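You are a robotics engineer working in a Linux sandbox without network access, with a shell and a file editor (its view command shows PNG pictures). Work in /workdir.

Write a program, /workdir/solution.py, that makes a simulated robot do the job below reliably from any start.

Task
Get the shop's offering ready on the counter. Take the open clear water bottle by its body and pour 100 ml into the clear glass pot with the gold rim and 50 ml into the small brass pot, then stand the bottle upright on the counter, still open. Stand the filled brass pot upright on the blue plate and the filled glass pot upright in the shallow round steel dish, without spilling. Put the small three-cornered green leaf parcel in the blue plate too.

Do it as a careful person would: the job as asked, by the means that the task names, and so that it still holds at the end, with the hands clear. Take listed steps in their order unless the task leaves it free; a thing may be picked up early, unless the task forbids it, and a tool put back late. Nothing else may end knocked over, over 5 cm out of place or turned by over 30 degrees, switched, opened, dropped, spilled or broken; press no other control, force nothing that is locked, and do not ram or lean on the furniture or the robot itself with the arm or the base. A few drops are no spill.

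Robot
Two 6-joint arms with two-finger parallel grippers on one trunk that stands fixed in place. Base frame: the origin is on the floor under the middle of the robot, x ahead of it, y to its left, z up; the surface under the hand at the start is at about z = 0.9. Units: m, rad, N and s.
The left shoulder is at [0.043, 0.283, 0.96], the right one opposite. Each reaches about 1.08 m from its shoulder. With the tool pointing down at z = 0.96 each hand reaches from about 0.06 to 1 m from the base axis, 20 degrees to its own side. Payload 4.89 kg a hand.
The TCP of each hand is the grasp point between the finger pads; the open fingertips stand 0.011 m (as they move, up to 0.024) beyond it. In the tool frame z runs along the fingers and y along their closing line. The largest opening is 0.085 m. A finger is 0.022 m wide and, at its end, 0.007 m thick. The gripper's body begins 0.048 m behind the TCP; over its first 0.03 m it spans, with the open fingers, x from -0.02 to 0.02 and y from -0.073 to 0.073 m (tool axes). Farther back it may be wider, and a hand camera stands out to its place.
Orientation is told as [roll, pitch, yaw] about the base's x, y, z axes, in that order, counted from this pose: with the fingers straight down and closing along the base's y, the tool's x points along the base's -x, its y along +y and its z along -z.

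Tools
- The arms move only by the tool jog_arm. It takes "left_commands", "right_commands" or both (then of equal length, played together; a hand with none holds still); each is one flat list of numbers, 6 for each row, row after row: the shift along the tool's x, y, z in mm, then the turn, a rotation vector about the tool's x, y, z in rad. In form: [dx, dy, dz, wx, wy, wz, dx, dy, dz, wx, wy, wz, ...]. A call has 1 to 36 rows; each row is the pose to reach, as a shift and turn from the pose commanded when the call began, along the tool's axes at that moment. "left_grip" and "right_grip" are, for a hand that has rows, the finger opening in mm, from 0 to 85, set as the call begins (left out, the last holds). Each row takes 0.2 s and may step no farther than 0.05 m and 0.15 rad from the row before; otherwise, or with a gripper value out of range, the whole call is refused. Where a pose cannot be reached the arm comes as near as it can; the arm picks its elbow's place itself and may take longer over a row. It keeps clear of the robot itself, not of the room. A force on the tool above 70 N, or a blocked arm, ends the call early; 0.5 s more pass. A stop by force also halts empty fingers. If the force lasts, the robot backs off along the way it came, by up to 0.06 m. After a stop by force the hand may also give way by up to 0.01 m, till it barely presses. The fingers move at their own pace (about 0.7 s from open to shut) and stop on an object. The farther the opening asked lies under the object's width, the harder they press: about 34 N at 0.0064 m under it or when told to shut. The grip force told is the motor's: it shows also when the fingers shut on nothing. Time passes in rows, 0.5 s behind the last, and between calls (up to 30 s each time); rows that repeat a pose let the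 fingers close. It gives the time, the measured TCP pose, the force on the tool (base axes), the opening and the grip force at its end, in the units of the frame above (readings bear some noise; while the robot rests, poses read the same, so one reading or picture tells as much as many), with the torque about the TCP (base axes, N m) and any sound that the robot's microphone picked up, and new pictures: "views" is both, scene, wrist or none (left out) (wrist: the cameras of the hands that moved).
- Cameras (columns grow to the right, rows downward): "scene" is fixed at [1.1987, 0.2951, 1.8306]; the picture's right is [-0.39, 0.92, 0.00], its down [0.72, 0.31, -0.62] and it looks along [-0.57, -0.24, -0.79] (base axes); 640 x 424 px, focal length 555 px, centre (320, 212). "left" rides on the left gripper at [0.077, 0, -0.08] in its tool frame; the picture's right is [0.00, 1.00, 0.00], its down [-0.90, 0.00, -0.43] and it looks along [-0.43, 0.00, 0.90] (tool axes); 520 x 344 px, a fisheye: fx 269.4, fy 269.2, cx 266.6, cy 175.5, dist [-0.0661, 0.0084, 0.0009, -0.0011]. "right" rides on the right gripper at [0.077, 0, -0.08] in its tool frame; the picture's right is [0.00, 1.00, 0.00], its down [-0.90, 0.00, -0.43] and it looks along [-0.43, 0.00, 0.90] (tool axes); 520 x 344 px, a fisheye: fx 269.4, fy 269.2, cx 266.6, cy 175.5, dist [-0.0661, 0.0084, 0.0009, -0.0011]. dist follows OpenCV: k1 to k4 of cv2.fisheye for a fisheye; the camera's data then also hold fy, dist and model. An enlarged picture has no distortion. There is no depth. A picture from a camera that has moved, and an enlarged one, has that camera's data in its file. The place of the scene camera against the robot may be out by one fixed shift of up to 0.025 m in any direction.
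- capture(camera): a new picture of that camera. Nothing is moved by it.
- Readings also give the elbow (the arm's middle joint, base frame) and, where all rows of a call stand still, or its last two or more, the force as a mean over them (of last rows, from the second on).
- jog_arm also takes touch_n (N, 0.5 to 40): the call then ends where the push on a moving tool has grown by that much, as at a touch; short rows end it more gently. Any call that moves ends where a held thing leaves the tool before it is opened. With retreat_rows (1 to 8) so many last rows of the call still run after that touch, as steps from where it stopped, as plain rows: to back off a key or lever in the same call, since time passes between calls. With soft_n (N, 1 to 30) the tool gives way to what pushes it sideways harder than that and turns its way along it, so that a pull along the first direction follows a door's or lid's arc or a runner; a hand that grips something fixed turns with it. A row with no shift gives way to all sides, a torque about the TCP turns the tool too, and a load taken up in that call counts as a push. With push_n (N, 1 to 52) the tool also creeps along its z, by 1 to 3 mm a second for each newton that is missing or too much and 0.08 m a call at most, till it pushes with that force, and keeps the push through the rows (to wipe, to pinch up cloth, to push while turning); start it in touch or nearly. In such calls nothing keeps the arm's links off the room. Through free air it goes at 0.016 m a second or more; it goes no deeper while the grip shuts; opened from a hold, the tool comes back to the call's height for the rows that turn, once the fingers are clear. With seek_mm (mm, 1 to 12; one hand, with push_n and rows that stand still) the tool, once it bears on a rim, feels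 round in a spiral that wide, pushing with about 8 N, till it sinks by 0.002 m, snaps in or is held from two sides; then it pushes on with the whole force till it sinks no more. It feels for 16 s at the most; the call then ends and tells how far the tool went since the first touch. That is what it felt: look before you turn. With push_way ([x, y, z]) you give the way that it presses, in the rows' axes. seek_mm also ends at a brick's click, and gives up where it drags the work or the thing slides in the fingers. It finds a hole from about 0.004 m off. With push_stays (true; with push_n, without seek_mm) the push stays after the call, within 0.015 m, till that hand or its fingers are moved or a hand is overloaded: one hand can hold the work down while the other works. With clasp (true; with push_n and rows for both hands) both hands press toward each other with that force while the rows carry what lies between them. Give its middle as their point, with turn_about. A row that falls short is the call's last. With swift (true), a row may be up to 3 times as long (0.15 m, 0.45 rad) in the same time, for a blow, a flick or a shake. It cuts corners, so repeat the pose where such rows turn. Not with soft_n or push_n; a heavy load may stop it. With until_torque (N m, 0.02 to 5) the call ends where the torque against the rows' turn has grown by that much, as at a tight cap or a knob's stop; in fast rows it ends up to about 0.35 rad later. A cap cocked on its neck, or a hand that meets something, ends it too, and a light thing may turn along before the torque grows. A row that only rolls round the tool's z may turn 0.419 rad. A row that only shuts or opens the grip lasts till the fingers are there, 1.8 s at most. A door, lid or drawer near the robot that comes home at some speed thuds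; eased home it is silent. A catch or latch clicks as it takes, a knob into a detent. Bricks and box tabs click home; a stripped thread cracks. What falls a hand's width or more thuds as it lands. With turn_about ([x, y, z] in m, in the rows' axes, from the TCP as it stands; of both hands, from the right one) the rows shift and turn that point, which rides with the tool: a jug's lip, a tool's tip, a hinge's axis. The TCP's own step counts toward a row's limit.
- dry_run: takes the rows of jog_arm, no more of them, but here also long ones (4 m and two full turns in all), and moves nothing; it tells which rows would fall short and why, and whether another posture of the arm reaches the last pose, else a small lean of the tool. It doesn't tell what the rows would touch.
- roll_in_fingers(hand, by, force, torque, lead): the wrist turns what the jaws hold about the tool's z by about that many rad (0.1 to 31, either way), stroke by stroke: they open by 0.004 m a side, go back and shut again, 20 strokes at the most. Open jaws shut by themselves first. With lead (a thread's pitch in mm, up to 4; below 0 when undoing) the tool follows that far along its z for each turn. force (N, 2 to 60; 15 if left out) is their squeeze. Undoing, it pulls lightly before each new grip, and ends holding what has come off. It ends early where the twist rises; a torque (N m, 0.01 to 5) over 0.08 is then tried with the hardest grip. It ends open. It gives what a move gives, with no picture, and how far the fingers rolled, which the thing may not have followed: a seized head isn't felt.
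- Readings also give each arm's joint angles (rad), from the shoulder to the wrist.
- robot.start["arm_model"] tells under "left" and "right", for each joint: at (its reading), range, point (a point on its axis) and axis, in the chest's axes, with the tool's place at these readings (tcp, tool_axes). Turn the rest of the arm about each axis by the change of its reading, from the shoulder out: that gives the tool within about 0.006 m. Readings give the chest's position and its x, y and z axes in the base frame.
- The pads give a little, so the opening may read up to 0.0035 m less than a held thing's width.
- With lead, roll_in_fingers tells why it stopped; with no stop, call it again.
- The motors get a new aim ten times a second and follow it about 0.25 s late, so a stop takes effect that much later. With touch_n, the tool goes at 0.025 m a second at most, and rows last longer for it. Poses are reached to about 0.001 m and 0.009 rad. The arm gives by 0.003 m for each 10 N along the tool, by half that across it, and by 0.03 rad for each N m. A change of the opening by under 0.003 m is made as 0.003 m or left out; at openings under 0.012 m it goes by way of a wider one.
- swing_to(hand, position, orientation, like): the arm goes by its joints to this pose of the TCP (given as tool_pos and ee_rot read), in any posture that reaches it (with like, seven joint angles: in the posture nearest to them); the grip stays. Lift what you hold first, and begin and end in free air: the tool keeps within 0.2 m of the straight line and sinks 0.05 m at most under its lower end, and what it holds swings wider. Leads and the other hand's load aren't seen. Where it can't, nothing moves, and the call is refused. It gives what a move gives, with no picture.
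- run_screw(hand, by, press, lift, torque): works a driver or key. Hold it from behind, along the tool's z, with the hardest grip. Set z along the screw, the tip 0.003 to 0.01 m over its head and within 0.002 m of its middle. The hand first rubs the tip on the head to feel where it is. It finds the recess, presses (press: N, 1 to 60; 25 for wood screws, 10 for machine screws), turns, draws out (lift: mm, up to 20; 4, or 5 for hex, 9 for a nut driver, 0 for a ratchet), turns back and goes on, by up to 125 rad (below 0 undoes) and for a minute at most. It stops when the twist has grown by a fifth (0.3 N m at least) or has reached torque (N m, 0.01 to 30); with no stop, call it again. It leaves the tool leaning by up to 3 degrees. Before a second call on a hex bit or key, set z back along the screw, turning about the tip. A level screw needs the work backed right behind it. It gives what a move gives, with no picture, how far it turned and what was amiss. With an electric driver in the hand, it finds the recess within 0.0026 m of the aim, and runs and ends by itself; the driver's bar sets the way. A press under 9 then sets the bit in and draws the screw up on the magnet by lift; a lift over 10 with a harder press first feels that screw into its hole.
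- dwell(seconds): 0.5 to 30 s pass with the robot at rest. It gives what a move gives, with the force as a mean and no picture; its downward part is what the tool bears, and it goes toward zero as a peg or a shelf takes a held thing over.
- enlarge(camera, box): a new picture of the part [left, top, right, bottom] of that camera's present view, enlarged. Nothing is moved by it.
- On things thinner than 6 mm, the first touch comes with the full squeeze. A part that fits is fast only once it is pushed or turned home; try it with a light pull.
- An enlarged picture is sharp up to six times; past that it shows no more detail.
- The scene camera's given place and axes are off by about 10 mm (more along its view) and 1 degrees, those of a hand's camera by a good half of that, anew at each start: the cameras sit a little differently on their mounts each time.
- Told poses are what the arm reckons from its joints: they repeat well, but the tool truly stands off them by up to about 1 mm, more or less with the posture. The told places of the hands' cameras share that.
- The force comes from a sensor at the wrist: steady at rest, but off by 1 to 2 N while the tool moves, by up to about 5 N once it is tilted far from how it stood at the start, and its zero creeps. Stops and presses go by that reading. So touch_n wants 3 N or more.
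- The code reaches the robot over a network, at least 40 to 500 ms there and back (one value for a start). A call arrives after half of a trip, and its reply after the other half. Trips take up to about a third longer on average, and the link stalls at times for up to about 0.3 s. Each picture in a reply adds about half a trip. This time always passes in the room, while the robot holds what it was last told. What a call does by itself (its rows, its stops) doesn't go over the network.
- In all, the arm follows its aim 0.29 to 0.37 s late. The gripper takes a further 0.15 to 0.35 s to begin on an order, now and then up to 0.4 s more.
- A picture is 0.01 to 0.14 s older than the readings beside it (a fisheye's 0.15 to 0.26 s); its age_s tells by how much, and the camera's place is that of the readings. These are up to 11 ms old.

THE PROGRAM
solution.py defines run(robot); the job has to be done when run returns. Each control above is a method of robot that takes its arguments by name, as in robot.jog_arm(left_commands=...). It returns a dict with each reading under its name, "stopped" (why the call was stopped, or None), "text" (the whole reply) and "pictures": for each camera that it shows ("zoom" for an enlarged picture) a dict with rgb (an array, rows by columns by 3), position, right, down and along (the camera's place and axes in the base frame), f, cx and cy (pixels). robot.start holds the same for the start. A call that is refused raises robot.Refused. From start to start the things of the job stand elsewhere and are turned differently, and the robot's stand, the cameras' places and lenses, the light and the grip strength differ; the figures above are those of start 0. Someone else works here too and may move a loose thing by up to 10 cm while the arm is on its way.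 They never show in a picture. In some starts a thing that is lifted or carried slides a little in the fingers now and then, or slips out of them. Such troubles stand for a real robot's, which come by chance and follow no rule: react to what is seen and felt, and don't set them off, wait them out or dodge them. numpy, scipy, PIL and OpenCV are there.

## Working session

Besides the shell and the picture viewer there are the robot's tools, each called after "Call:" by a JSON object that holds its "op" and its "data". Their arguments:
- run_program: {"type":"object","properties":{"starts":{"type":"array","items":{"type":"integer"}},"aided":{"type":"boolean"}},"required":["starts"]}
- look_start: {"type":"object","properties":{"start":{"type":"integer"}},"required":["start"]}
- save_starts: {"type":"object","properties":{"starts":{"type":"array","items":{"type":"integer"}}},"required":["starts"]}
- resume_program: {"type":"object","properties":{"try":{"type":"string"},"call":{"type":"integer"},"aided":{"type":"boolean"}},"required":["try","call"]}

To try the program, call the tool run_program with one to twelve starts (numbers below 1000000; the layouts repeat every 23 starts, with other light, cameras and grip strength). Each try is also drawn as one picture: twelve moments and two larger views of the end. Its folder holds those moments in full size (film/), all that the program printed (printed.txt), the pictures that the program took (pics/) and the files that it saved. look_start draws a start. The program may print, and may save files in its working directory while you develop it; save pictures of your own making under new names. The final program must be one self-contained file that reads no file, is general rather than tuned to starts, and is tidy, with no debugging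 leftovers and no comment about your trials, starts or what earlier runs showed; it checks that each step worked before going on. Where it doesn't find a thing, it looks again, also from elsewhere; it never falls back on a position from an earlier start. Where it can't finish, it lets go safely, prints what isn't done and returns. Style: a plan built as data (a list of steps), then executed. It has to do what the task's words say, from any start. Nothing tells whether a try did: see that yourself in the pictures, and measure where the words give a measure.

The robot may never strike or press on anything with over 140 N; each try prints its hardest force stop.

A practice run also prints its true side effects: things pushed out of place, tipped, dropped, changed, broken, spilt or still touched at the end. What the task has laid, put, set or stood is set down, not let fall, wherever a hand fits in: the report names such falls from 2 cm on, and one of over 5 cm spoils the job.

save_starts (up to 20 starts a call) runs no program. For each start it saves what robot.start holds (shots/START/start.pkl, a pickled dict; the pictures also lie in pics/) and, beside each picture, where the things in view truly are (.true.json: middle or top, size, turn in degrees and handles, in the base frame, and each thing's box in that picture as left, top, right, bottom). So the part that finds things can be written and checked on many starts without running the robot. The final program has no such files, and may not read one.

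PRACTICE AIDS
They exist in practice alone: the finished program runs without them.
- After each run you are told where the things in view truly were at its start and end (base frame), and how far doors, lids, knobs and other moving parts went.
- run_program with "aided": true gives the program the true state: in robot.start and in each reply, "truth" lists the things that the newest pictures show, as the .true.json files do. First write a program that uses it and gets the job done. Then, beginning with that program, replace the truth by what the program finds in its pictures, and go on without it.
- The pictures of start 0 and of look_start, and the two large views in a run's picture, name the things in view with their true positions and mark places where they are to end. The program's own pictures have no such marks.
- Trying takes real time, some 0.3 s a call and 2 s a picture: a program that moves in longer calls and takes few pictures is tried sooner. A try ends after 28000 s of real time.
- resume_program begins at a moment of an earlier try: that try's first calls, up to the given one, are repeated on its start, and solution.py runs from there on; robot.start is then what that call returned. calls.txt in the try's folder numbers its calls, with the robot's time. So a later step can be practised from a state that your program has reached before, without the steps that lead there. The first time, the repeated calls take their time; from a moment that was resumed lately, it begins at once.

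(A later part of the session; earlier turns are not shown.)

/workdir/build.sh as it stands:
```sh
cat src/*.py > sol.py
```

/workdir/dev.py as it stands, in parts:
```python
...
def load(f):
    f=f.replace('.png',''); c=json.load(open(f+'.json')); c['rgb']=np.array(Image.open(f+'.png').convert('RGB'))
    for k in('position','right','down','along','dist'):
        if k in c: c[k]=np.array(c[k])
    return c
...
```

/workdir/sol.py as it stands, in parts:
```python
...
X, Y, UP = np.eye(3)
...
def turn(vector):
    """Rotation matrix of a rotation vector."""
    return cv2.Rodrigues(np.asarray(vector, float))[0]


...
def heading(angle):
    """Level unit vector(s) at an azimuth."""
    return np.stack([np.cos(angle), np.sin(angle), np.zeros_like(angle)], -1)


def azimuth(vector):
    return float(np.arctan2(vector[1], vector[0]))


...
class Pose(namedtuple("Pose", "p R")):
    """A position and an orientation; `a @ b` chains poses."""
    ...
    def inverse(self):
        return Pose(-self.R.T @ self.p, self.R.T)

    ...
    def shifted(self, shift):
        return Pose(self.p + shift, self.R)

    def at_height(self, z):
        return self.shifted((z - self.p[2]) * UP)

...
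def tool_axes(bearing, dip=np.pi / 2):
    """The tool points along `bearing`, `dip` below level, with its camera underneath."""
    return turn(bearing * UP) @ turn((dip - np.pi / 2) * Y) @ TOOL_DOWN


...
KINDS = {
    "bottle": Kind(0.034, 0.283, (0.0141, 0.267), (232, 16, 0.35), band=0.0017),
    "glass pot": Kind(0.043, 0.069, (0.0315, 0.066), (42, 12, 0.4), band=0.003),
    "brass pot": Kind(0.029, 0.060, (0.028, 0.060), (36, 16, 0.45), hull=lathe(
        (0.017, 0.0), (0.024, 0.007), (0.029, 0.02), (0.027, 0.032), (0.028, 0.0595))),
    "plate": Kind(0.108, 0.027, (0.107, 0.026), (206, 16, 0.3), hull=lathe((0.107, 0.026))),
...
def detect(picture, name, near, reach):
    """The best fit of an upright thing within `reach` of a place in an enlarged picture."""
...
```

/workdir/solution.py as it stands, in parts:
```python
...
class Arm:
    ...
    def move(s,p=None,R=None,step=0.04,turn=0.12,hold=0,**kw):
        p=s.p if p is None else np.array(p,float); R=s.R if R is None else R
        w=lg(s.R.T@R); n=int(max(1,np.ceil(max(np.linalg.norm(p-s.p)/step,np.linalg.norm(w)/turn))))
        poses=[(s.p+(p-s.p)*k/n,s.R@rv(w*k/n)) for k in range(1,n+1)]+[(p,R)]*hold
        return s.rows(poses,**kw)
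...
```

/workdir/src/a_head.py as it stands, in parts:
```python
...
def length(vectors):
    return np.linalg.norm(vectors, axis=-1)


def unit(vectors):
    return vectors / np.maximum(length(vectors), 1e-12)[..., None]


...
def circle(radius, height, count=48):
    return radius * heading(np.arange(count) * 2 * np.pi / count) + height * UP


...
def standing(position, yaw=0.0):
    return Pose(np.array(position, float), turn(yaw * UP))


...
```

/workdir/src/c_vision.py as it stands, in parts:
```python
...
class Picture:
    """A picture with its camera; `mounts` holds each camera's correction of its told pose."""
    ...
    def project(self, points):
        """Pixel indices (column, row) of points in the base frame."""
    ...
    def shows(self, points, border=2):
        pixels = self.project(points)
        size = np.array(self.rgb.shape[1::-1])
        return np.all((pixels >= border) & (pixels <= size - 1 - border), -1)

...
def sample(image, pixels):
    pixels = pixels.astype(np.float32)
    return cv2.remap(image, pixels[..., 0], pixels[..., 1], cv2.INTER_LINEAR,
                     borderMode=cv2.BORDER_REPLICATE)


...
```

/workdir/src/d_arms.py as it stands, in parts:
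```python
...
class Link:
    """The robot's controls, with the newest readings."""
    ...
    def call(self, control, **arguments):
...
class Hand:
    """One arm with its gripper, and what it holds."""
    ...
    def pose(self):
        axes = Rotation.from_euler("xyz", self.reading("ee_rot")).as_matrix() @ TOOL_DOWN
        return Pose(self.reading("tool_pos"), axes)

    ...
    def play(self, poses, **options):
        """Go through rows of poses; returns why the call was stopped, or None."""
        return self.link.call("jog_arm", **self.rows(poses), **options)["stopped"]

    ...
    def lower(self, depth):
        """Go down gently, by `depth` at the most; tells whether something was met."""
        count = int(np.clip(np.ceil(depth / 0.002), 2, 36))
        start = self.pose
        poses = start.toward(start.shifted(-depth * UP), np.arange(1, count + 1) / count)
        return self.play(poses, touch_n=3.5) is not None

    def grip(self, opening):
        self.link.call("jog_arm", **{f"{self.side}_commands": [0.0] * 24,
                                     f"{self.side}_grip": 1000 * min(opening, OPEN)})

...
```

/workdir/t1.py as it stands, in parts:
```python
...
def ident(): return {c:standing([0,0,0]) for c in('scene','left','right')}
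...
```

```bash
cd /workdir && cat lib.py dev.py mont.py t1.py
```

```text
import numpy as np, cv2, pickle, time
from scipy.spatial.transform import Rotation as Rot
R0=np.diag([-1.,1,-1])
def rpy(r,p,y): return Rot.from_euler('xyz',[r,p,y]).as_matrix()@R0
def to_rpy(R): return Rot.from_matrix(R@R0).as_euler('xyz')
def rv(v): return Rot.from_rotvec(v).as_matrix()
def lg(R): return Rot.from_matrix(R).as_rotvec()
def tool(az,pitch,roll=0.):
    "tool z points along azimuth az, pitch below horizontal; camera underneath"
    return rv([0,0,az])@rv([0,pitch-np.pi/2,0])@R0@rv([0,0,roll])
class Arm:
    def __init__(s,robot,side):
        s.robot,s.side=robot,side; s.sync(robot.start); s.r=robot.start
    def meas(s,r=None):
        r=r or s.r
        return np.array(r[s.side+'_tool_pos']),rpy(*r[s.side+'_ee_rot'])
    def sync(s,r): s.p,s.R=s.meas(r)
    def rows(s,poses,grip=None,**kw):
        for i in range(0,len(poses),36):
            ch=poses[i:i+36]; flat=[]
            for p,R in ch: flat+=list(s.R.T@(p-s.p)*1000)+list(lg(s.R.T@R))
            a={s.side+'_commands':[float(x) for x in flat]}
            if grip is not None: a[s.side+'_grip']=float(grip)
            s.r=s.robot.jog_arm(**a,**kw)
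            if s.r['stopped']:
                print('STOP',s.r['stopped']); s.sync(s.r); return s.r
            s.p,s.R=ch[-1]
        return s.r
    def move(s,p=None,R=None,step=0.04,turn=0.12,hold=0,**kw):
        p=s.p if p is None else np.array(p,float); R=s.R if R is None else R
        w=lg(s.R.T@R); n=int(max(1,np.ceil(max(np.linalg.norm(p-s.p)/step,np.linalg.norm(w)/turn))))
        poses=[(s.p+(p-s.p)*k/n,s.R@rv(w*k/n)) for k in range(1,n+1)]+[(p,R)]*hold
        return s.rows(poses,**kw)
def camarr(c): return np.array(c['position']),np.array([c['right'],c['down'],c['along']])
def project(c,P):
    o,A=camarr(c); q=(np.asarray(P,float)-o)@A.T
    if c.get('model')=='fisheye':
        r=np.hypot(q[...,0],q[...,1]); th=np.arctan2(r,q[...,2]); k=c['dist']; t2=th*th
        d=th*(1+t2*(k[0]+t2*(k[1]+t2*(k[2]+t2*k[3]))))/np.maximum(r,1e-9)
        return np.stack([c['cx']+c['f']*q[...,0]*d,c['cy']+c['fy']*q[...,1]*d],-1)
    return np.stack([c['cx']+c['f']*q[...,0]/q[...,2],c['cy']+c['f']*q[...,1]/q[...,2]],-1)
def things(r): 
    t=r['truth']
    if isinstance(t,dict): t=t.get('things',t)
    return {x['name']:x for x in t}
Z=np.array([0,0,1.])
def ik(side,p,R):
    M=np.diag([1.,-1 if side=='left' else 1,1]); p=M@p; R=M@R@M
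    zt=R[:,2]; wc=p-0.242*zt-np.array([0.06,-0.42,0.96]); rho=np.hypot(*wc[:2])
    q1=np.arctan2(wc[1],wc[0])-np.arcsin(min(1,0.134/rho))
    e=np.array([np.cos(q1),np.sin(q1),0]); n=np.cross(Z,e)
    q5=np.arccos(np.clip(zt@n,-1,1)); t=np.arctan2(-zt@e,-zt[2]); u=np.cos(t)*e-np.sin(t)*Z
    w1=wc-0.1*u; a,h=w1@e,w1[2]; c=(a*a+h*h-0.425**2-0.392**2)/(2*0.425*0.392)
    if abs(c)>1: return None
    q3=np.arccos(c); q2=np.arctan2(a,h)-np.arctan2(0.392*np.sin(q3),0.425+0.392*c)
    q6=np.arctan2(R[:,0]@np.cross(zt,-u),R[:,0]@-u)
    return np.array([q1,q2,q3,q2+q3-t,q5,q6])
def hdir(a): return np.array([np.cos(a),np.sin(a),0.])
def lookat(p,target,side=None):
    "tool pose that puts the wrist camera at p looking at target"
    d=np.array(target)-p; az=np.arctan2(d[1],d[0]); el=np.arctan2(-d[2],np.hypot(*d[:2]))
    R=tool(az,el+0.445); return np.array(p)-R@np.array([0.077,0,-0.08]),R
def zoom(robot,cam,c,P,half):
    u,v=project(c,P); W,H=(640,424) if cam=='scene' else (520,344); hw=half*(1.5 if cam=='scene' else 1)
    return robot.enlarge(camera=cam,box=[int(max(0,u-hw)),int(max(0,v-half)),int(min(W,u+hw)),int(min(H,v+half))])
import json,glob,numpy as np,cv2
from PIL import Image
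from lib import project,camarr
def load(f):
    f=f.replace('.png',''); c=json.load(open(f+'.json')); c['rgb']=np.array(Image.open(f+'.png').convert('RGB'))
    for k in('position','right','down','along','dist'):
        if k in c: c[k]=np.array(c[k])
    return c
def side(c,xy,z0,z1,hw,s=5000):
    d=np.array([xy[0],xy[1]])-c['position'][:2]; d/=np.linalg.norm(d); t=np.array([d[1],-d[0],0])
    a=np.arange(-hw,hw,1/s); z=np.arange(z1,z0,-1/s)
    P=np.array([xy[0],xy[1],0.9])+a[None,:,None]*t+z[:,None,None]*np.array([0,0,1.])
    uv=project(c,P).astype(np.float32)-0.5; im=cv2.remap(c['rgb'],uv[...,0],uv[...,1],cv2.INTER_CUBIC)
    for k in range(int(np.ceil(z0*100)),int(z1*100)+1):
        y=int((z1-k/100)*s); cv2.line(im,(0,y),(25,y),(255,0,0),1); cv2.putText(im,str(k*10),(26,y+4),0,0.4,(255,0,0))
        for j in range(-int(hw*100),int(hw*100)+1): cv2.circle(im,(int((j/100+hw)*s),y),1,(255,0,0),-1)
    return im
import sys
from PIL import Image, ImageDraw
def mont(fs,out,cols=3,scale=1.0):
    ims=[Image.open(f).convert('RGB') if isinstance(f,str) else Image.fromarray(f) for f in fs]
    ims=[i.resize((int(i.width*scale),int(i.height*scale)),Image.LANCZOS) for i in ims]
    w=max(i.width for i in ims); h=max(i.height for i in ims)
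    W=Image.new('RGB',(w*min(cols,len(ims)),h*((len(ims)+cols-1)//cols)))
    for k,i in enumerate(ims):
        if isinstance(fs[k],str): ImageDraw.Draw(i).text((3,3),fs[k].replace('runs/','').replace('/pics',''),fill=(255,255,0))
        W.paste(i,((k%cols)*w,(k//cols)*h))
    W.save(out)
if __name__=='__main__': mont(sys.argv[3:],'view/a.png',int(sys.argv[1]),float(sys.argv[2]))
from sol import *
import pickle,glob,sys
from mont import mont
N={'water bottle':'bottle','glass pot':'glass pot','brass pot':'brass pot','blue plate':'plate','parts dish':'dish','leaf parcel':'parcel','bottle cap':'cap'}
def ident(): return {c:standing([0,0,0]) for c in('scene','left','right')}
def draw(pic,name,pose):
    im=pic.rgb.astype(np.uint8).copy(); pts,n=outline(pic,KINDS[name],pose)
    for u,v in pic.project(pose.apply(pts)): cv2.circle(im,(int(round(u*16)),int(round(v*16))),16,(255,0,0),-1,cv2.LINE_AA,4)
    return im
if __name__=='__main__':
  ims=[]
  for f in sorted(glob.glob('runs/006*/log.pkl')):
    l=pickle.load(open(f,'rb')); m=ident(); s=''
    for e in l:
        if not e['name']: continue
        n=N[e['name']]; pic=Picture(e['cam'],e['pic'],m); t=np.array(e['truth'][e['name']]['centre'][:2]+[0.9])
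        t0=time.time(); ft=detect(pic,n,t,0.04)
        s+=f" {e['cam'][0]}{e['tag']}:{n[:2]} {ft.quality:.2f}"
        if f.endswith('start3/log.pkl'): ims.append(draw(pic,n,ft.pose))
    print(f,s)
  mont(ims,'view/a.png',5,0.6)
```

```bash
cd /workdir && cat exp2.py; echo ------; cat exp3.py; echo -----; cat t2.py; ls runs; cat runs/004_start0/printed.txt | head -60
```

```text
def run(robot):
    T=things(robot.start)
    L,A=Arm(robot,'left'),Arm(robot,'right')
    def weigh(tag,sec=6):
        r=robot.dwell(seconds=sec); b=things(r).get('water bottle',{})
        print(tag,r['time'],r['right_mean force'],r['right_moment'],'L',r['left_mean force'],r['right_grip_width'],r['right_grip_force'],b.get('centre'),b.get('tilt'),[l for l in r['text'].split('\n') if 'sound' in l or 'hear' in l]); return r
    b=np.array(T['water bottle']['centre']); g=np.array(T['glass pot']['centre']); br=np.array(T['brass pot']['centre'])
    az=0.3; pit=np.radians(22); R=tool(az,pit); H=0.115
    base=np.array([b[0],b[1],0.9]); pg=base+Z*H-0.004*hdir(az)
    pre=pg-0.09*hdir(az)
    flat=list(A.R.T@(pre+Z*0.1-A.p)*1000)+list(lg(A.R.T@R))
    d=robot.dry_run(right_commands=flat); print({k:v for k,v in d.items()})
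    A.move(pre+Z*0.1,R); r=A.move(pre,views='wrist'); print(r['right_joint angles'],ik('right',pre,R))
    A.move(pg,step=0.015,views='wrist'); weigh('empty')
    r=A.move(pg,grip=0,hold=5,views='wrist'); weigh('shut',2)
    # bottle frame in tool frame
    Rb0=rv([0,0,az]); rel_R=Rb0.T@R; rel_p=Rb0.T@(pg-base)
    def pose(lip,psi,th):
        Rb=rv([0,0,psi])@rv([0,th,0]); o=lip-Rb@np.array([0.013,0,0.283]); return o+Rb@rel_p,Rb@rel_R
    A.move(pg+Z*0.03,step=0.01,views='both')
    for i in range(3): weigh('lifted')
    psi=-0.6
    def lipat(th): return np.array([g[0],g[1],max(0.985,0.915+0.283*np.cos(th)+0.021*np.sin(th))])-0.008*hdir(psi)
    # carry
    th=np.radians(40); p,Rr=pose(lipat(th)+Z*0.08,psi,th); A.move(A.p+Z*0.06); A.move(p,Rr,step=0.02,turn=0.06,views='scene'); weigh('40')
    pc,Rc=lookat(np.array([g[0]+0.0,g[1]+0.33,1.28]),[g[0],g[1],0.98]); 
    L.move(pc,Rc); cL=robot.capture(camera='left')['pictures']['left']; cS=robot.start['pictures']['scene']
    f0=None
    for deg in [55,60,64,67,70]+list(np.arange(71,90,1.0)):
        th=np.radians(deg); p,Rr=pose(lipat(th),psi,th); r=A.move(p,Rr,step=0.01,turn=0.03)
        r=weigh(f'{deg} a',3); r=weigh(f'{deg} b',3); f=r['right_mean force'][2]
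        if deg==60: f0=f
        if deg in(60,70) or deg>70 and deg%2==0:
            zoom(robot,'scene',cS,[g[0],g[1],0.98],60); zoom(robot,'left',cL,[g[0],g[1],0.98],50)
        if f0 is not None and f-f0>1.0: break
    robot.capture(camera='right');robot.capture(camera='scene')
    for deg in [70,67,64,60,55]:
        th=np.radians(deg); p,Rr=pose(lipat(th),psi,th); r=A.move(p,Rr,step=0.01,turn=0.03); weigh(f'{deg} back')
    zoom(robot,'scene',cS,[g[0],g[1],0.95],40); zoom(robot,'left',cL,[g[0],g[1],0.95],40)
    th=np.radians(40); p,Rr=pose(lipat(th)+Z*0.08,psi,th); A.move(p,Rr,step=0.02,turn=0.06); weigh('40')
    L.move(np.array([0.4,0.35,1.3]),R0)
    A.move(pg+Z*0.09,R,step=0.02,turn=0.06); A.move(pg+Z*0.03,views='both')
    for i in range(3): weigh('lifted')
    r=A.move(pg-Z*0.01,step=0.005,touch_n=4); print(r['text'])
    A.move(grip=85,hold=5); weigh('empty'); A.move(pre,step=0.02)
------
def run(robot):
    T=things(robot.start)
    L,A=Arm(robot,'left'),Arm(robot,'right')
    def weigh(tag,sec=3):
        r=robot.dwell(seconds=sec); print(tag,r['time'],r['right_mean force']); return r
    A.move([0.5,-0.3,1.2],tool(0,1.2)); p,R=A.p.copy(),A.R.copy()
    for k in range(8):
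        A.move(p+Z*0.02); A.move(p); weigh('from above')
    for k in range(6):
        A.move(p-Z*0.02); A.move(p); weigh('from below')
    for k in range(6):
        A.move(p,R@rv([0,0.2,0])); A.move(p,R); weigh('from tilt')
    for k in range(6):
        r=A.move(p+Z*0.0005*(k+1)); weigh('creep up')
    A.move(p,R@rv([0,0.1,0]))
    for k in range(12): weigh('short',0.5)
    for k in range(6):
        r=A.move(hold=0); print('still row',r['time'],r.get('right_mean force'),r['right_force'])
    for k in range(6):
        r=robot.jog_arm(left_commands=[0,0,1,0,0,0]); print('other moves',r['time'],r.get('right_mean force'),r['right_force']); weigh('  after')
    L.sync(r)
    b=np.array(T['water bottle']['centre'])
    for zc,d,zt in ((1.30,0.2,1.08),(1.2,0.2,1.07),(1.12,0.2,1.07),(1.07,0.2,1.07)):
        pc,Rc=lookat(np.array([b[0],b[1],zc])-d*hdir(-0.6),[b[0],b[1],zt]); L.move(pc,Rc)
        c=robot.capture(camera='left')['pictures']['left']; zoom(robot,'left',c,[b[0],b[1],1.06],70)
    zoom(robot,'left',c,[b[0],b[1],1.14],70);zoom(robot,'left',c,[b[0],b[1],0.95],70)
-----
from t1 import *
from scipy.sparse import lil_matrix
logs=[pickle.load(open(f,'rb')) for f in sorted(glob.glob('runs/006*/log.pkl'))]
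M=[ident() for l in logs]; views=[]
for i,l in enumerate(logs):
    for e in l:
        if e['name']:
            n=N[e['name']]; pic=Picture(e['cam'],e['pic'],M[i]); t=np.array(e['truth'][e['name']]['centre'][:2]+[0.9])
            views.append(dict(i=i,n=n,pic=pic,t=t,yaw=e['truth'][e['name']]['yaw'],fit=detect(pic,n,t,0.04)))
names=['bottle','glass pot','brass pot','plate']; C=['scene','left','right']
for it in range(3):
    S=[]
    for v in views:
        if v['n'] not in names: continue
        if it: v['fit']=fit_outline(v['pic'],v['n'],standing(v['t']),True)
        if v['fit'].quality<0.7: continue
        S.append((v,v['pic'].pose.inverse().apply(v['fit'].pose.apply(KINDS[v['n']].mark[1]*UP))))
    def res(x,raw=False):
        out=[]
        for v,q in S:
            k=names.index(v['n']); m=x[8+v['i']*18+C.index(v['pic'].camera)*6:][:6]
            cam=v['pic'].told@Pose(m[:3],turn(m[3:])); P=v['t']+(KINDS[v['n']].mark[1]+x[k])*UP
            d=cam.inverse().apply(P)-q*(1+x[4+k]); r=unit(q); a=d@r
            out.append(np.r_[(d-a*r)/0.0005,a/(0.005*length(q))] if not raw else np.r_[length(d-a*r)*1e3,a/length(q)*100])
        if raw: return np.array(out)
        pr=x[8:].reshape(-1,6)/np.r_[[0.008]*3,[0.012]*3]
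        return np.r_[np.ravel(out),pr.ravel()]
    x=least_squares(res,np.zeros(8+18*len(logs)) if it==0 else x,x_scale=1e-3,loss='soft_l1',max_nfev=12).x
    for i in range(len(logs)):
        for j,c in enumerate(C): m=x[8+i*18+j*6:][:6]; M[i][c]=Pose(m[:3],turn(m[3:]))
    r=res(x,True); print('dh',np.round(x[:4]*1e3,2),'scale',np.round(x[4:8],4))
    for n in names:
      for c in (0,1):
        q=np.array([a for a,(v,_) in zip(r,S) if v['n']==n and (v['pic'].camera=='scene')==c]); print('  ',n,'scene' if c else 'wrist',len(q),'lat rms',np.sqrt((q[:,0]**2).mean()).round(2),'range %',q[:,1].mean().round(2),q[:,1].std().round(2))
m=x[8:].reshape(-1,3,6); print((m.std(0)*1e3).round(1))
pickle.dump((views,M),open('views.pkl','wb'))
003_start0
004_start0
005_start0
006_start0
006_start1
006_start14
006_start15
006_start16
006_start19
006_start2
006_start22
006_start3
006_start8
{'stopped': None, 'text': 'every row is in reach', 'every row is in reach': '', 'truth': [{'name': 'water bottle', 'centre': [0.647, 0.05, 1.041], 'size': [0.068, 0.068, 0.283], 'yaw': -74.0, 'tilt': 0, 'foot_top_z': [0.9, 1.183]}, {'name': 'glass pot', 'centre': [0.683, -0.223, 0.934], 'size': [0.086, 0.084, 0.069], 'yaw': 20.0, 'tilt': 0, 'foot_top_z': [0.9, 0.969]}, {'name': 'brass pot', 'centre': [0.74, 0.186, 0.93], 'size': [0.058, 0.057, 0.06], 'yaw': 148.0, 'tilt': 0, 'foot_top_z': [0.9, 0.96]}, {'name': 'counter top', 'top': [0.823, 0.05, 0.9], 'size': [1.481, 0.706], 'yaw': -90.0}, {'name': 'blue plate', 'centre': [0.714, 0.422, 0.913], 'size': [0.216, 0.211, 0.027], 'yaw': -95.0, 'tilt': 0, 'foot_top_z': [0.9, 0.927]}, {'name': 'parts dish', 'centre': [0.668, -0.387, 0.911], 'size': [0.124, 0.121, 0.023], 'yaw': -117.0, 'tilt': 0, 'foot_top_z': [0.9, 0.923]}, {'name': 'leaf parcel', 'centre':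 [0.533, 0.241, 0.91], 'size': [0.095, 0.049, 0.02], 'yaw': 128.0, 'tilt': 0, 'foot_top_z': [0.9, 0.92]}], 'pictures': {}}
[0.637, 0.471, 0.0, 2.079, 3.718, 1.881, 0.131] [0.63691103 0.47033566 2.07850582 3.71514985 1.8823126  0.13046632]
empty 14.3 [-1.24, 0.4, -2.31] [0.04, -0.24, -0.08] L [-0.12, -0.09, -0.07] 0.0853 0.0 [0.647, 0.05, 1.041] 0 []
shut 20.1 [-1.72, 0.23, -2.14] [0.04, -0.23, -0.09] L [-0.15, -0.08, -0.04] 0.0645 33.7 [0.647, 0.05, 1.042] 0 []
lifted 29.0 [-1.29, 0.5, -7.5] [0.03, -0.23, -0.14] L [-0.17, -0.04, 0.01] 0.0645 33.0 [0.648, 0.05, 1.071] 0 []
lifted 35.8 [-1.23, 0.57, -7.5] [0.04, -0.23, -0.12] L [-0.17, -0.04, -0.02] 0.0645 32.6 [0.648, 0.05, 1.071] 0 []
lifted 42.6 [-1.23, 0.56, -7.46] [0.04, -0.25, -0.13] L [-0.17, -0.01, -0.02] 0.0645 33.2 [0.648, 0.05, 1.071] 0 []
40 55.7 [0.14, 1.21, -5.93] [-0.28, -0.07, -0.07] L [-0.25, -0.03, 0.01] 0.0645 32.5 [0.593, -0.162, 1.125] 40 []
55 a 67.1 [0.54, 0.31, -4.85] [-0.12, -0.01, 0.0] L [-1.02, -0.04, -0.65] 0.0645 33.3 [0.575, -0.149, 1.024] 55 []
55 b 70.9 [0.56, 0.33, -4.86] [-0.14, -0.01, -0.01] L [-1.06, -0.01, -0.61] 0.0645 33.0 [0.575, -0.149, 1.024] 55 []
60 a 76.3 [0.05, 0.41, -4.64] [-0.13, -0.09, -0.01] L [-1.07, -0.01, -0.59] 0.0645 33.1 [0.57, -0.146, 1.015] 60 []
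60 b 80.1 [0.06, 0.44, -4.64] [-0.12, -0.12, 0.0] L [-1.04, 0.01, -0.59] 0.0645 32.6 [0.57, -0.146, 1.015] 60 []
64 a 86.3 [0.47, 0.29, -4.91] [-0.11, -0.05, 0.01] L [-1.03, 0.04, -0.59] 0.0645 32.9 [0.567, -0.144, 1.008] 64 []
64 b 90.1 [0.5, 0.27, -4.91] [-0.11, -0.04, 0.0] L [-1.06, 0.03, -0.6] 0.0645 32.9 [0.567, -0.144, 1.008] 64 []
67 a 95.3 [0.39, 0.11, -4.67] [-0.07, -0.06, 0.01] L [-1.04, 0.06, -0.58] 0.0645 32.9 [0.564, -0.142, 1.001] 67 []
67 b 99.1 [0.36, 0.09, -4.68] [-0.1, -0.08, 0.0] L [-1.08, 0.03, -0.58] 0.0645 32.7 [0.564, -0.142, 1.001] 67 []
70 a 104.4 [0.08, 0.41, -4.64] [-0.1, -0.11, 0.01] L [-1.05, 0.04, -0.61] 0.0645 32.8 [0.563, -0.141, 0.996] 70 []
70 b 108.2 [0.04, 0.44, -4.62] [-0.11, -0.13, 0.02] L [-1.06, 0.02, -0.64] 0.0645 33.5 [0.563, -0.141, 0.996] 70 []
71.0 a 114.0 [0.22, 0.43, -4.65] [-0.11, -0.11, 0.01] L [-1.04, 0.05, -0.65] 0.0645 33.1 [0.562, -0.141, 0.993] 71 []
71.0 b 117.8 [0.19, 0.4, -4.69] [-0.12, -0.08, 0.02] L [-1.01, 0.07, -0.65] 0.0645 32.9 [0.562, -0.141, 0.993] 71 []
72.0 a 122.9 [-0.11, 0.01, -4.79] [-0.04, -0.13, 0.0] L [-1.02, 0.03, -0.65] 0.0645 33.0 [0.562, -0.14, 0.991] 72 []
72.0 b 126.6 [-0.11, 0.0, -4.82] [-0.06, -0.12, 0.0] L [-1.03, 0.04, -0.64] 0.0645 33.3 [0.562, -0.14, 0.991] 72 []
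73.0 a 132.5 [0.29, 0.27, -4.85] [-0.1, -0.06, 0.02] L [-1.1, 0.05, -0.66] 0.0645 33.2 [0.561, -0.14, 0.989] 73 []
73.0 b 136.4 [0.33, 0.27, -4.84] [-0.11, -0.07, 0.01] L [-1.13, 0.06, -0.66] 0.0645 33.1 [0.561, -0.14, 0.989] 73 []
74.0 a 141.4 [0.01, -0.01, -4.61] [-0.05, -0.1, 0.01] L [-1.13, 0.08, -0.7] 0.0645 33.2 [0.561, -0.14, 0.987] 74 []
74.0 b 145.2 [-0.01, -0.03, -4.63] [-0.03, -0.11, 0.01] L [-1.13, 0.05, -0.7] 0.0645 33.6 [0.561, -0.14, 0.987] 74 []
75.0 a 151.2 [0.5, -0.22, -4.56] [-0.02, -0.04, 0.0] L [-1.07, 0.03, -0.68] 0.0645 33.0 [0.561, -0.139, 0.984] 75 []
75.0 b 155.0 [0.5, -0.22, -4.55] [-0.02, -0.03, 0.0] L [-1.11, 0.0, -0.64] 0.0645 33.1 [0.561, -0.139, 0.984] 75 []
76.0 a 159.9 [0.19, 0.21, -4.45] [-0.03, -0.07, 0.0] L [-1.1, 0.0, -0.62] 0.0645 33.1 [0.561, -0.139, 0.982] 76 []
76.0 b 163.7 [0.21, 0.25, -4.43] [-0.07, -0.08, 0.01] L [-1.08, 0.02, -0.6] 0.0645 33.4 [0.561, -0.139, 0.982] 76 []
77.0 a 169.6 [0.32, -0.02, -4.58] [-0.03, -0.05, 0.02] L [-1.07, -0.02, -0.62] 0.0645 33.4 [0.56, -0.139, 0.98] 77 []
77.0 b 173.4 [0.33, -0.06, -4.54] [-0.02, -0.08, 0.02] L [-1.08, -0.05, -0.61] 0.0645 32.3 [0.56, -0.139, 0.98] 77 []
78.0 a 178.3 [0.29, 0.17, -4.4] [-0.07, -0.07, 0.02] L [-1.07, -0.05, -0.58] 0.0645 32.9 [0.56, -0.139, 0.978] 78 []
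78.0 b 182.1 [0.29, 0.2, -4.37] [-0.08, -0.05, 0.02] L [-1.09, -0.02, -0.6] 0.0645 33.1 [0.56, -0.139, 0.978] 78 []
79.0 a 188.2 [0.46, 0.09, -4.29] [-0.05, -0.03, 0.02] L [-1.13, -0.01, -0.63] 0.0645 32.7 [0.56, -0.138, 0.975] 79 []
79.0 b 192.0 [0.48, 0.09, -4.33] [-0.07, -0.03, 0.02] L [-1.1, -0.03, -0.63] 0.0645 33.2 [0.56, -0.138, 0.975] 79 []
80.0 a 196.9 [0.49, 0.06, -4.3] [-0.02, -0.02, 0.02] L [-1.11, 0.0, -0.62] 0.0645 32.5 [0.559, -0.139, 0.973] 80 []
80.0 b 200.7 [0.49, 0.02, -4.26] [0.0, -0.02, 0.01] L [-1.11, -0.03, -0.62] 0.0645 33.1 [0.559, -0.139, 0.973] 80 []
81.0 a 206.6 [0.41, -0.2, -4.71] [0.01, -0.03, 0.0] L [-1.16, -0.02, -0.59] 0.0645 33.0 [0.559, -0.138, 0.975] 81 []
81.0 b 210.4 [0.4, -0.12, -4.72] [0.02, -0.02, 0.0] L [-1.14, -0.01, -0.62] 0.0645 33.4 [0.559, -0.138, 0.975] 81 []
82.0 a 215.3 [0.43, -0.21, -4.66] [0.01, -0.03, 0.02] L [-1.14, -0.01, -0.59] 0.0645 33.1 [0.559, -0.138, 0.978] 82 []
82.0 b 219.1 [0.43, -0.2, -4.67] [0.03, 0.0, 0.02] L [-1.14, 0.01, -0.55] 0.0645 32.8 [0.559, -0.138, 0.978] 82 []
83.0 a 225.1 [0.22, -0.05, -4.81] [0.0, -0.05, 0.0] L [-1.13, -0.05, -0.54] 0.0645 33.3 [0.559, -0.138, 0.981] 83 []
83.0 b 228.9 [0.23, -0.02, -4.81] [-0.03, -0.06, 0.01] L [-1.13, -0.05, -0.51] 0.0645 32.6 [0.559, -0.138, 0.981] 83 []
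84.0 a 233.9 [0.44, -0.35, -4.82] [0.04, 0.02, -0.01] L [-1.12, -0.06, -0.55] 0.0645 33.2 [0.559, -0.138, 0.983] 84 []
84.0 b 237.7 [0.45, -0.3, -4.77] [0.07, 0.03, -0.01] L [-1.1, -0.06, -0.56] 0.0645 33.0 [0.559, -0.138, 0.983] 84 []
85.0 a 243.7 [0.47, -0.14, -4.51] [0.03, 0.02, -0.01] L [-1.04, -0.05, -0.55] 0.0645 33.0 [0.559, -0.138, 0.986] 85 []
85.0 b 247.5 [0.46, -0.11, -4.51] [0.05, 0.03, 0.0] L [-1.03, -0.04, -0.56] 0.0645 33.1 [0.559, -0.138, 0.986] 85 []
86.0 a 252.5 [0.52, -0.13, -4.43] [0.05, 0.03, -0.02] L [-1.07, -0.02, -0.53] 0.0645 32.8 [0.559, -0.138, 0.988] 86 []
86.0 b 256.3 [0.51, -0.11, -4.33] [0.06, 0.03, -0.02] L [-1.05, -0.01, -0.5] 0.0645 33.3 [0.559, -0.138, 0.988] 86 []
87.0 a 262.2 [0.56, 0.0, -4.15] [0.03, 0.05, 0.0] L [-1.07, -0.05, -0.5] 0.0645 32.9 [0.559, -0.138, 0.99] 87 []
87.0 b 265.9 [0.53, -0.01, -4.09] [0.03, 0.04, 0.0] L [-1.09, -0.09, -0.51] 0.0645 32.8 [0.559, -0.138, 0.99] 87 []
88.0 a 271.0 [0.37, -0.12, -3.64] [0.0, -0.01, 0.0] L [-1.09, -0.07, -0.54] 0.0645 32.9 [0.559, -0.138, 0.993] 88 []
88.0 b 274.8 [0.34, -0.1, -3.47] [0.04, 0.01, 0.0] L [-1.12, -0.1, -0.55] 0.0645 33.0 [0.559, -0.138, 0.993] 88 []
70 back 286.9 [0.18, 0.79, -3.93] [-0.18, -0.1, 0.01] L [-1.12, -0.09, -0.56] 0.0645 32.6 [0.563, -0.141, 0.995] 70 []
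67 back 295.1 [0.35, 0.45, -3.94] [-0.15, -0.07, -0.01] L [-1.13, -0.08, -0.56] 0.0645 33.0 [0.564, -0.142, 1.002] 67 []
64 back 303.2 [0.34, 0.42, -3.9] [-0.11, -0.05, 0.0] L [-1.13, -0.11, -0.6] 0.0645 33.2 [0.566, -0.143, 1.007] 64 []
60 back 311.7 [0.08, 0.73, -3.89] [-0.15, -0.11, -0.02] L [-1.13, -0.05, -0.58] 0.0645 32.3 [0.569, -0.146, 1.015] 60 []
55 back 320.1 [0.21, 0.74, -4.38] [-0.21, -0.09, -0.01] L [-1.12, -0.05, -0.58] 0.0645 32.8 [0.575, -0.149, 1.023] 55 []
40 329.7 [0.46, 1.31, -4.75] [-0.29, -0.02, -0.1] L [-1.11, -0.01, -0.61] 0.0645 32.3 [0.593, -0.161, 1.125] 40 []
```

View /workdir/start0/pics/000_scene.png

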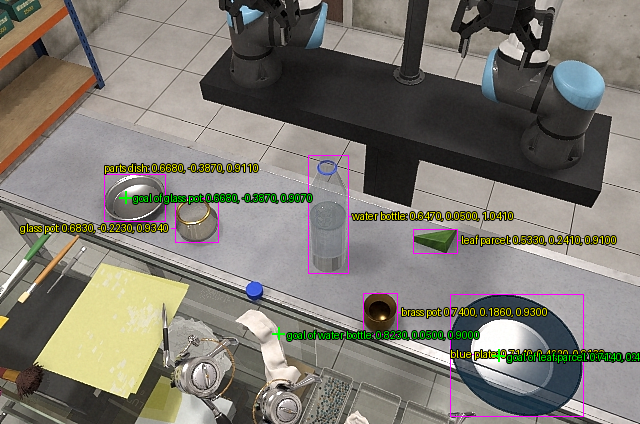

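```bash
cd /workdir && ls runs/005_start0/pics | grep png; python3 mont.py 3 0.8 $(ls runs/005_start0/pics/*zoom*.png); for s in runs/006*; do echo $s $(sed -n 2,4p $s/calls.txt | cut -c1-40 | tr '\n' ' '); done
```

```text
000_left.png
000_right.png
000_scene.png
134_left.png
135_zoom.png
137_left.png
138_zoom.png
141_left.png
142_zoom.png
144_left.png
145_zoom.png
146_zoom.png
147_zoom.png
runs/006_start0 2 0.7 s enlarge 3 1.1 s enlarge 4 1.6 s enlarge
runs/006_start1 2 0.3 s enlarge 3 0.5 s enlarge 4 0.7 s enlarge
runs/006_start14 2 0.3 s enlarge 3 0.4 s enlarge 4 0.6 s enlarge
runs/006_start15 2 0.4 s enlarge 3 0.6 s enlarge 4 0.8 s enlarge
runs/006_start16 2 0.2 s enlarge 3 0.3 s enlarge 4 0.4 s enlarge
runs/006_start19 2 0.9 s enlarge 3 1.5 s enlarge 4 2.1 s enlarge
runs/006_start2 2 0.7 s enlarge 3 1.1 s enlarge 4 1.6 s enlarge
runs/006_start22 2 0.4 s enlarge 3 0.6 s enlarge 4 0.9 s enlarge
runs/006_start3 2 0.3 s enlarge 3 0.5 s enlarge 4 0.7 s enlarge
runs/006_start8 2 0.9 s enlarge 3 1.5 s enlarge 4 2.1 s enlarge
```

View /workdir/view/a.png

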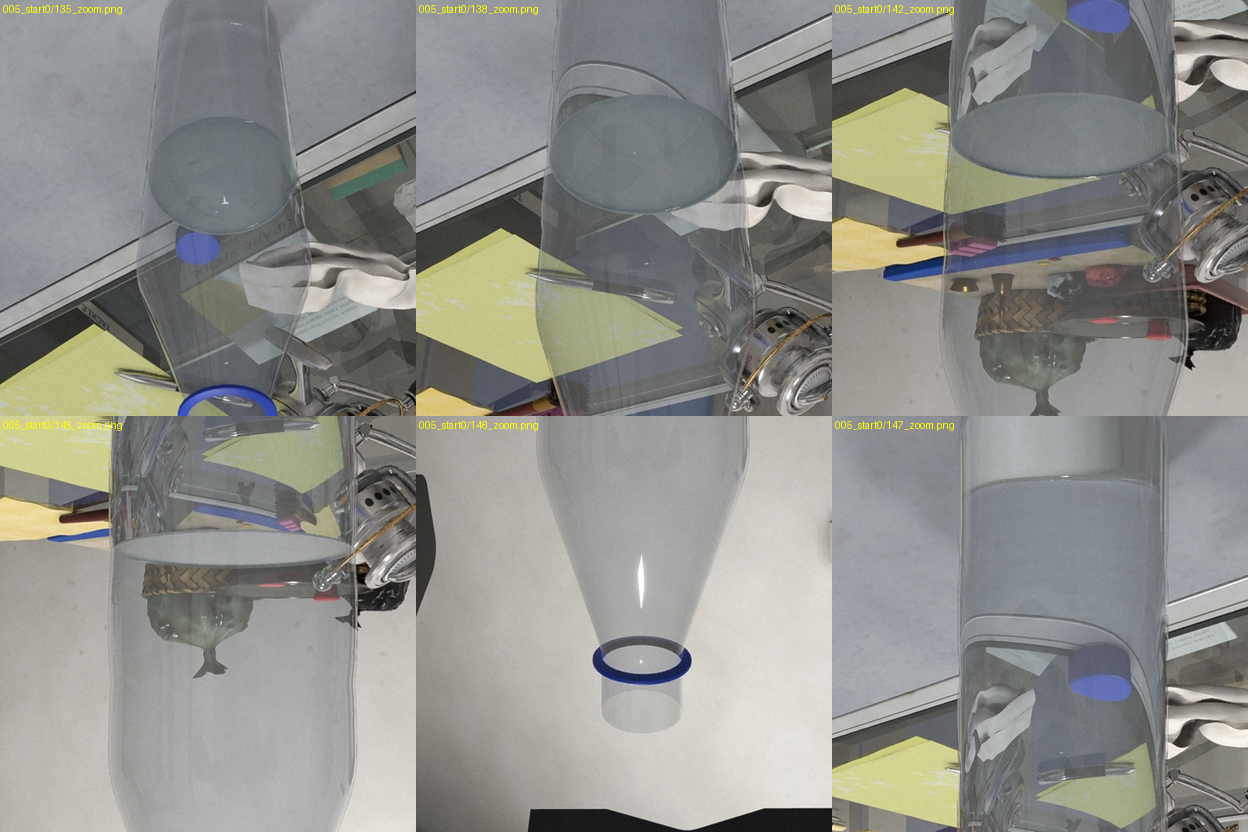

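```bash
cd /workdir && cat > src/e_water.py <<'EOF'

# ---------------------------------------------------------------------------------------------
# Water
# ---------------------------------------------------------------------------------------------

MOUTH_Z = KINDS["bottle"].height
SLICES = np.arange(0.0025, MOUTH_Z, 0.001)
BORE = np.interp(SLICES, [0.0, 0.2, 0.215, 0.262], [0.032, 0.032, 0.029, 0.0118])
LIP = np.array([0.0128, 0.0, MOUTH_Z])


def upright_volume(level):
    """Millilitres in the upright bottle at a water level."""
    return float(np.interp(level, SLICES + 0.0005, np.cumsum(np.pi * BORE ** 2) * 1e3))


def tilted_volume(tilt, head):
    """Millilitres in the tilted bottle when the water stands `head` above the lip."""
    tilt, head = np.asarray(tilt)[..., None], np.asarray(head)[..., None]
    shore = BORE[-1] + ((SLICES - MOUTH_Z) * np.cos(tilt) - head) / np.sin(tilt)
    shore = np.clip(shore / BORE, -1, 1)
    return 1e3 * np.sum(BORE ** 2 * (np.arccos(shore) - shore * np.sqrt(1 - shore ** 2)), -1)


def tilt_for(volume, head):
    return brentq(lambda tilt: tilted_volume(tilt, head) - volume, 0.5, 2.2)


def water_level(picture, bottle):
    """Height of the water above the bottle's foot, and the share of its shoreline that was seen."""
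    smooth = cv2.GaussianBlur(picture.rgb, (0, 0), 1.0)
    slopes = [cv2.Sobel(smooth, -1, dx, 1 - dx) / 8 for dx in (1, 0)]
    levels = np.arange(0.04, 0.225, 0.0002)
    shores = (np.interp(levels, SLICES, BORE)[:, None, None] * circle(1, 0, 72)
              + levels[:, None, None] * UP + bottle.p)
    aside = unit(np.cross(UP, bottle.p - picture.pose.p))
    scores = []
    for shift in np.arange(-5, 6) * 0.0004:
        points = shores + shift * aside
        pixels = picture.project(points)
        along = unit(np.roll(pixels, -1, 1) - np.roll(pixels, 1, 1))[..., None]
        right, down = (sample(slope, pixels) for slope in slopes)
        across = length(right * along[:, :, 1] - down * along[:, :, 0])
        beside = length(right * along[:, :, 0] + down * along[:, :, 1])
        plain = across ** 2 / (across ** 2 + 9 * beside ** 2 + 1.5 ** 2)
        scores.append(np.mean(plain * picture.shows(points), 1))
    scores = gaussian_filter1d(np.max(scores, 0), 1.0)
    water_level.scores = levels, scores
    return levels[scores.argmax()], scores.max()
EOF
sh build.sh && cat > t5.py <<'EOF'
from t1 import *
from dev import load
for d in range(70,96,2): print(d,[round(float(tilted_volume(np.radians(d),h))) for h in (0,.002,.004,.008)])
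print(upright_volume(.143),np.degrees(tilt_for(upright_volume(.143),0)))
for k in (135,138,142,145):
    p=Picture('left',load(f'runs/005_start0/pics/{k}_zoom'),ident())
    t=time.time(); best=max((water_level(p,standing([.647+dx*.56,.05+dx*.83,.9]))[::-1]+(dx,) for dx in(-.012,-.008,-.004,0,.004,.008,.012)))
    print(k,best,time.time()-t)
    water_level(p,standing([.647+best[2]*.56,.05+best[2]*.83,.9])); l,s=water_level.scores; print(' second',s[np.abs(l-best[1])>.004].max())
EOF
python3 t5.py
```

```text
70 [709, 718, 726, 740]
72 [696, 707, 716, 733]
74 [680, 692, 704, 724]
76 [658, 673, 687, 711]
78 [629, 647, 663, 693]
80 [587, 609, 630, 667]
82 [525, 553, 580, 628]
84 [447, 477, 507, 566]
86 [363, 394, 425, 488]
88 [278, 308, 340, 403]
90 [195, 224, 255, 317]
92 [120, 146, 174, 233]
94 [59, 80, 104, 156]
453.59571369590867 83.84779260915711
135 (np.float64(0.6828719449344123), np.float64(0.1363999999999994), 0.004) 1.7074577808380127
 second 0.3803273939945804
138 (np.float64(0.7890435429647206), np.float64(0.1381999999999994), 0.004) 1.7683935165405273
 second 0.3325907167939228
142 (np.float64(0.7053378689374566), np.float64(0.1387999999999994), 0.004) 1.7377121448516846
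 second 0.37739610679970403
145 (np.float64(0.6961869369652102), np.float64(0.1389999999999994), 0.008) 1.6351969242095947
 second 0.35497792514171933
```

```bash
cd /workdir && cat > x_common.py <<'EOF'

import pickle
def things(r): return {x['name']:x for x in r['truth']}
def lookat(p,target):
    d=np.array(target)-p; R=tool_axes(azimuth(d),np.arctan2(-d[2],np.hypot(*d[:2]))+0.445)
    return Pose(np.array(p)-R@np.array([0.077,0,-0.08]),R)
MOUNTS={c:standing([0,0,0]) for c in('scene','left','right')}
def shot(link,cam): return Picture(cam,link.call('capture',camera=cam)['pictures'][cam],MOUNTS)
def zoom(link,pic,P,half):
    u,v=pic.project(np.array(P,float)); cam=pic.camera; W,H=(640,424) if cam=='scene' else (520,344); hw=half*(1.5 if cam=='scene' else 1)
    return Picture(cam,link.call('enlarge',camera=cam,box=[int(max(0,u-hw)),int(max(0,v-half)),int(min(W,u+hw)),int(min(H,v+half))])['pictures']['zoom'],MOUNTS)
EOF
cat > exp5.py <<'EOF'
def run(robot):
    link=Link(robot); L,A=Hand(link,'left'),Hand(link,'right'); T=things(robot.start); log=[]
    b=np.array(T['water bottle']['centre'][:2]+[.9]); g=np.array(T['glass pot']['centre'][:2]+[.9])
    az=.3; grasp=Pose(b+.115*UP-.004*heading(az),tool_axes(az,np.radians(22))); pre=grasp.shifted(-.09*heading(az))
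    hold=grasp.inverse()@standing(b,az); psi=-.6
    eye=lookat(b+np.array([-.08,.24,.3]),b+.17*UP)
    L.move(L.pose.at_height(1.35)); L.move(eye)
    def level():
        full=shot(link,'left'); p=zoom(link,full,b+.17*UP,120); f=detect(p,'bottle',b,.03)
        z=zoom(link,full,b+.12*UP,75); lv=water_level(z,f.pose); print('level',f.pose.p.round(4),round(f.quality,2),np.round(lv,4),upright_volume(lv[0])); log.append(('level',lv,f.pose.p)); return lv[0]
    def force(sec=.5):
        r=link.call('dwell',seconds=sec); return r['time'],r['right_mean force'][2]
    def at(th,up=0):
        R=turn(psi*UP)@turn(th*Y); lip=np.r_[g[:2],max(.985,.915+.283*np.cos(th)+.021*np.sin(th))+up]-.008*heading(psi)
        return Pose(lip-R@LIP,R)@hold.inverse()
    def weigh():
        A.lower(.012); A.move(A.pose.shifted(.0015*UP)); f1=force(2)[1]; A.grip(OPEN); f0=force(2)[1]; print('weight',f0-f1); log.append(('weight',f0-f1))
    V=upright_volume(level())
    A.move(pre.shifted(.1*UP)); A.move(pre); A.move(grasp); A.grip(0); A.move(grasp.shifted(.006*UP)); weigh()
    for head,n in ((.005,16),(.007,3)):
        A.move(grasp); A.grip(0); A.move(grasp.shifted(.09*UP)); A.move(at(.7,.08))
        th0=tilt_for(V,0)-.09; th=tilt_for(V,head)
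        A.play([at(t,u) for t,u in zip(np.linspace(.7,th0,16),np.linspace(.08,0,16))]); force(2)
        cS=Picture('scene',robot.start['pictures']['scene'],MOUNTS); t0=link.readings['time']
        A.play([at(t) for t in np.linspace(th0,th,3)[1:]]); rec=[(link.readings['time'],link.readings['right_force'][2])]
        print(link.readings['text'][-200:])
        for k in range(n):
            rec.append(force())
            if k%4==1 and n>5: zoom(link,cS,g+.06*UP,42)
        R=(A.pose@hold).R; tilt=np.arccos(R[2,2]); bt=things(link.readings).get('water bottle',{}).get('tilt')
        A.play([at(th-.1),at(th-.2),at(th-.25)]); t1=link.readings['time']
        print('V',V,'th',np.degrees([th,tilt]),bt,t0,t1,rec); log.append(('pour',V,th,tilt,t0,t1,rec))
        A.play([at(t,u) for t,u in zip(np.linspace(th-.25,.7,12),np.linspace(0,.08,12))]); A.move(grasp.shifted(.09*UP)); A.move(grasp.shifted(.006*UP)); weigh()
        A.move(pre); force(2); V=upright_volume(level()); zoom(link,cS,g+.06*UP,42)
    pickle.dump(log,open('log.pkl','wb'))
EOF
cat sol.py x_common.py exp5.py > solution.py
```

```text
(no output)
```

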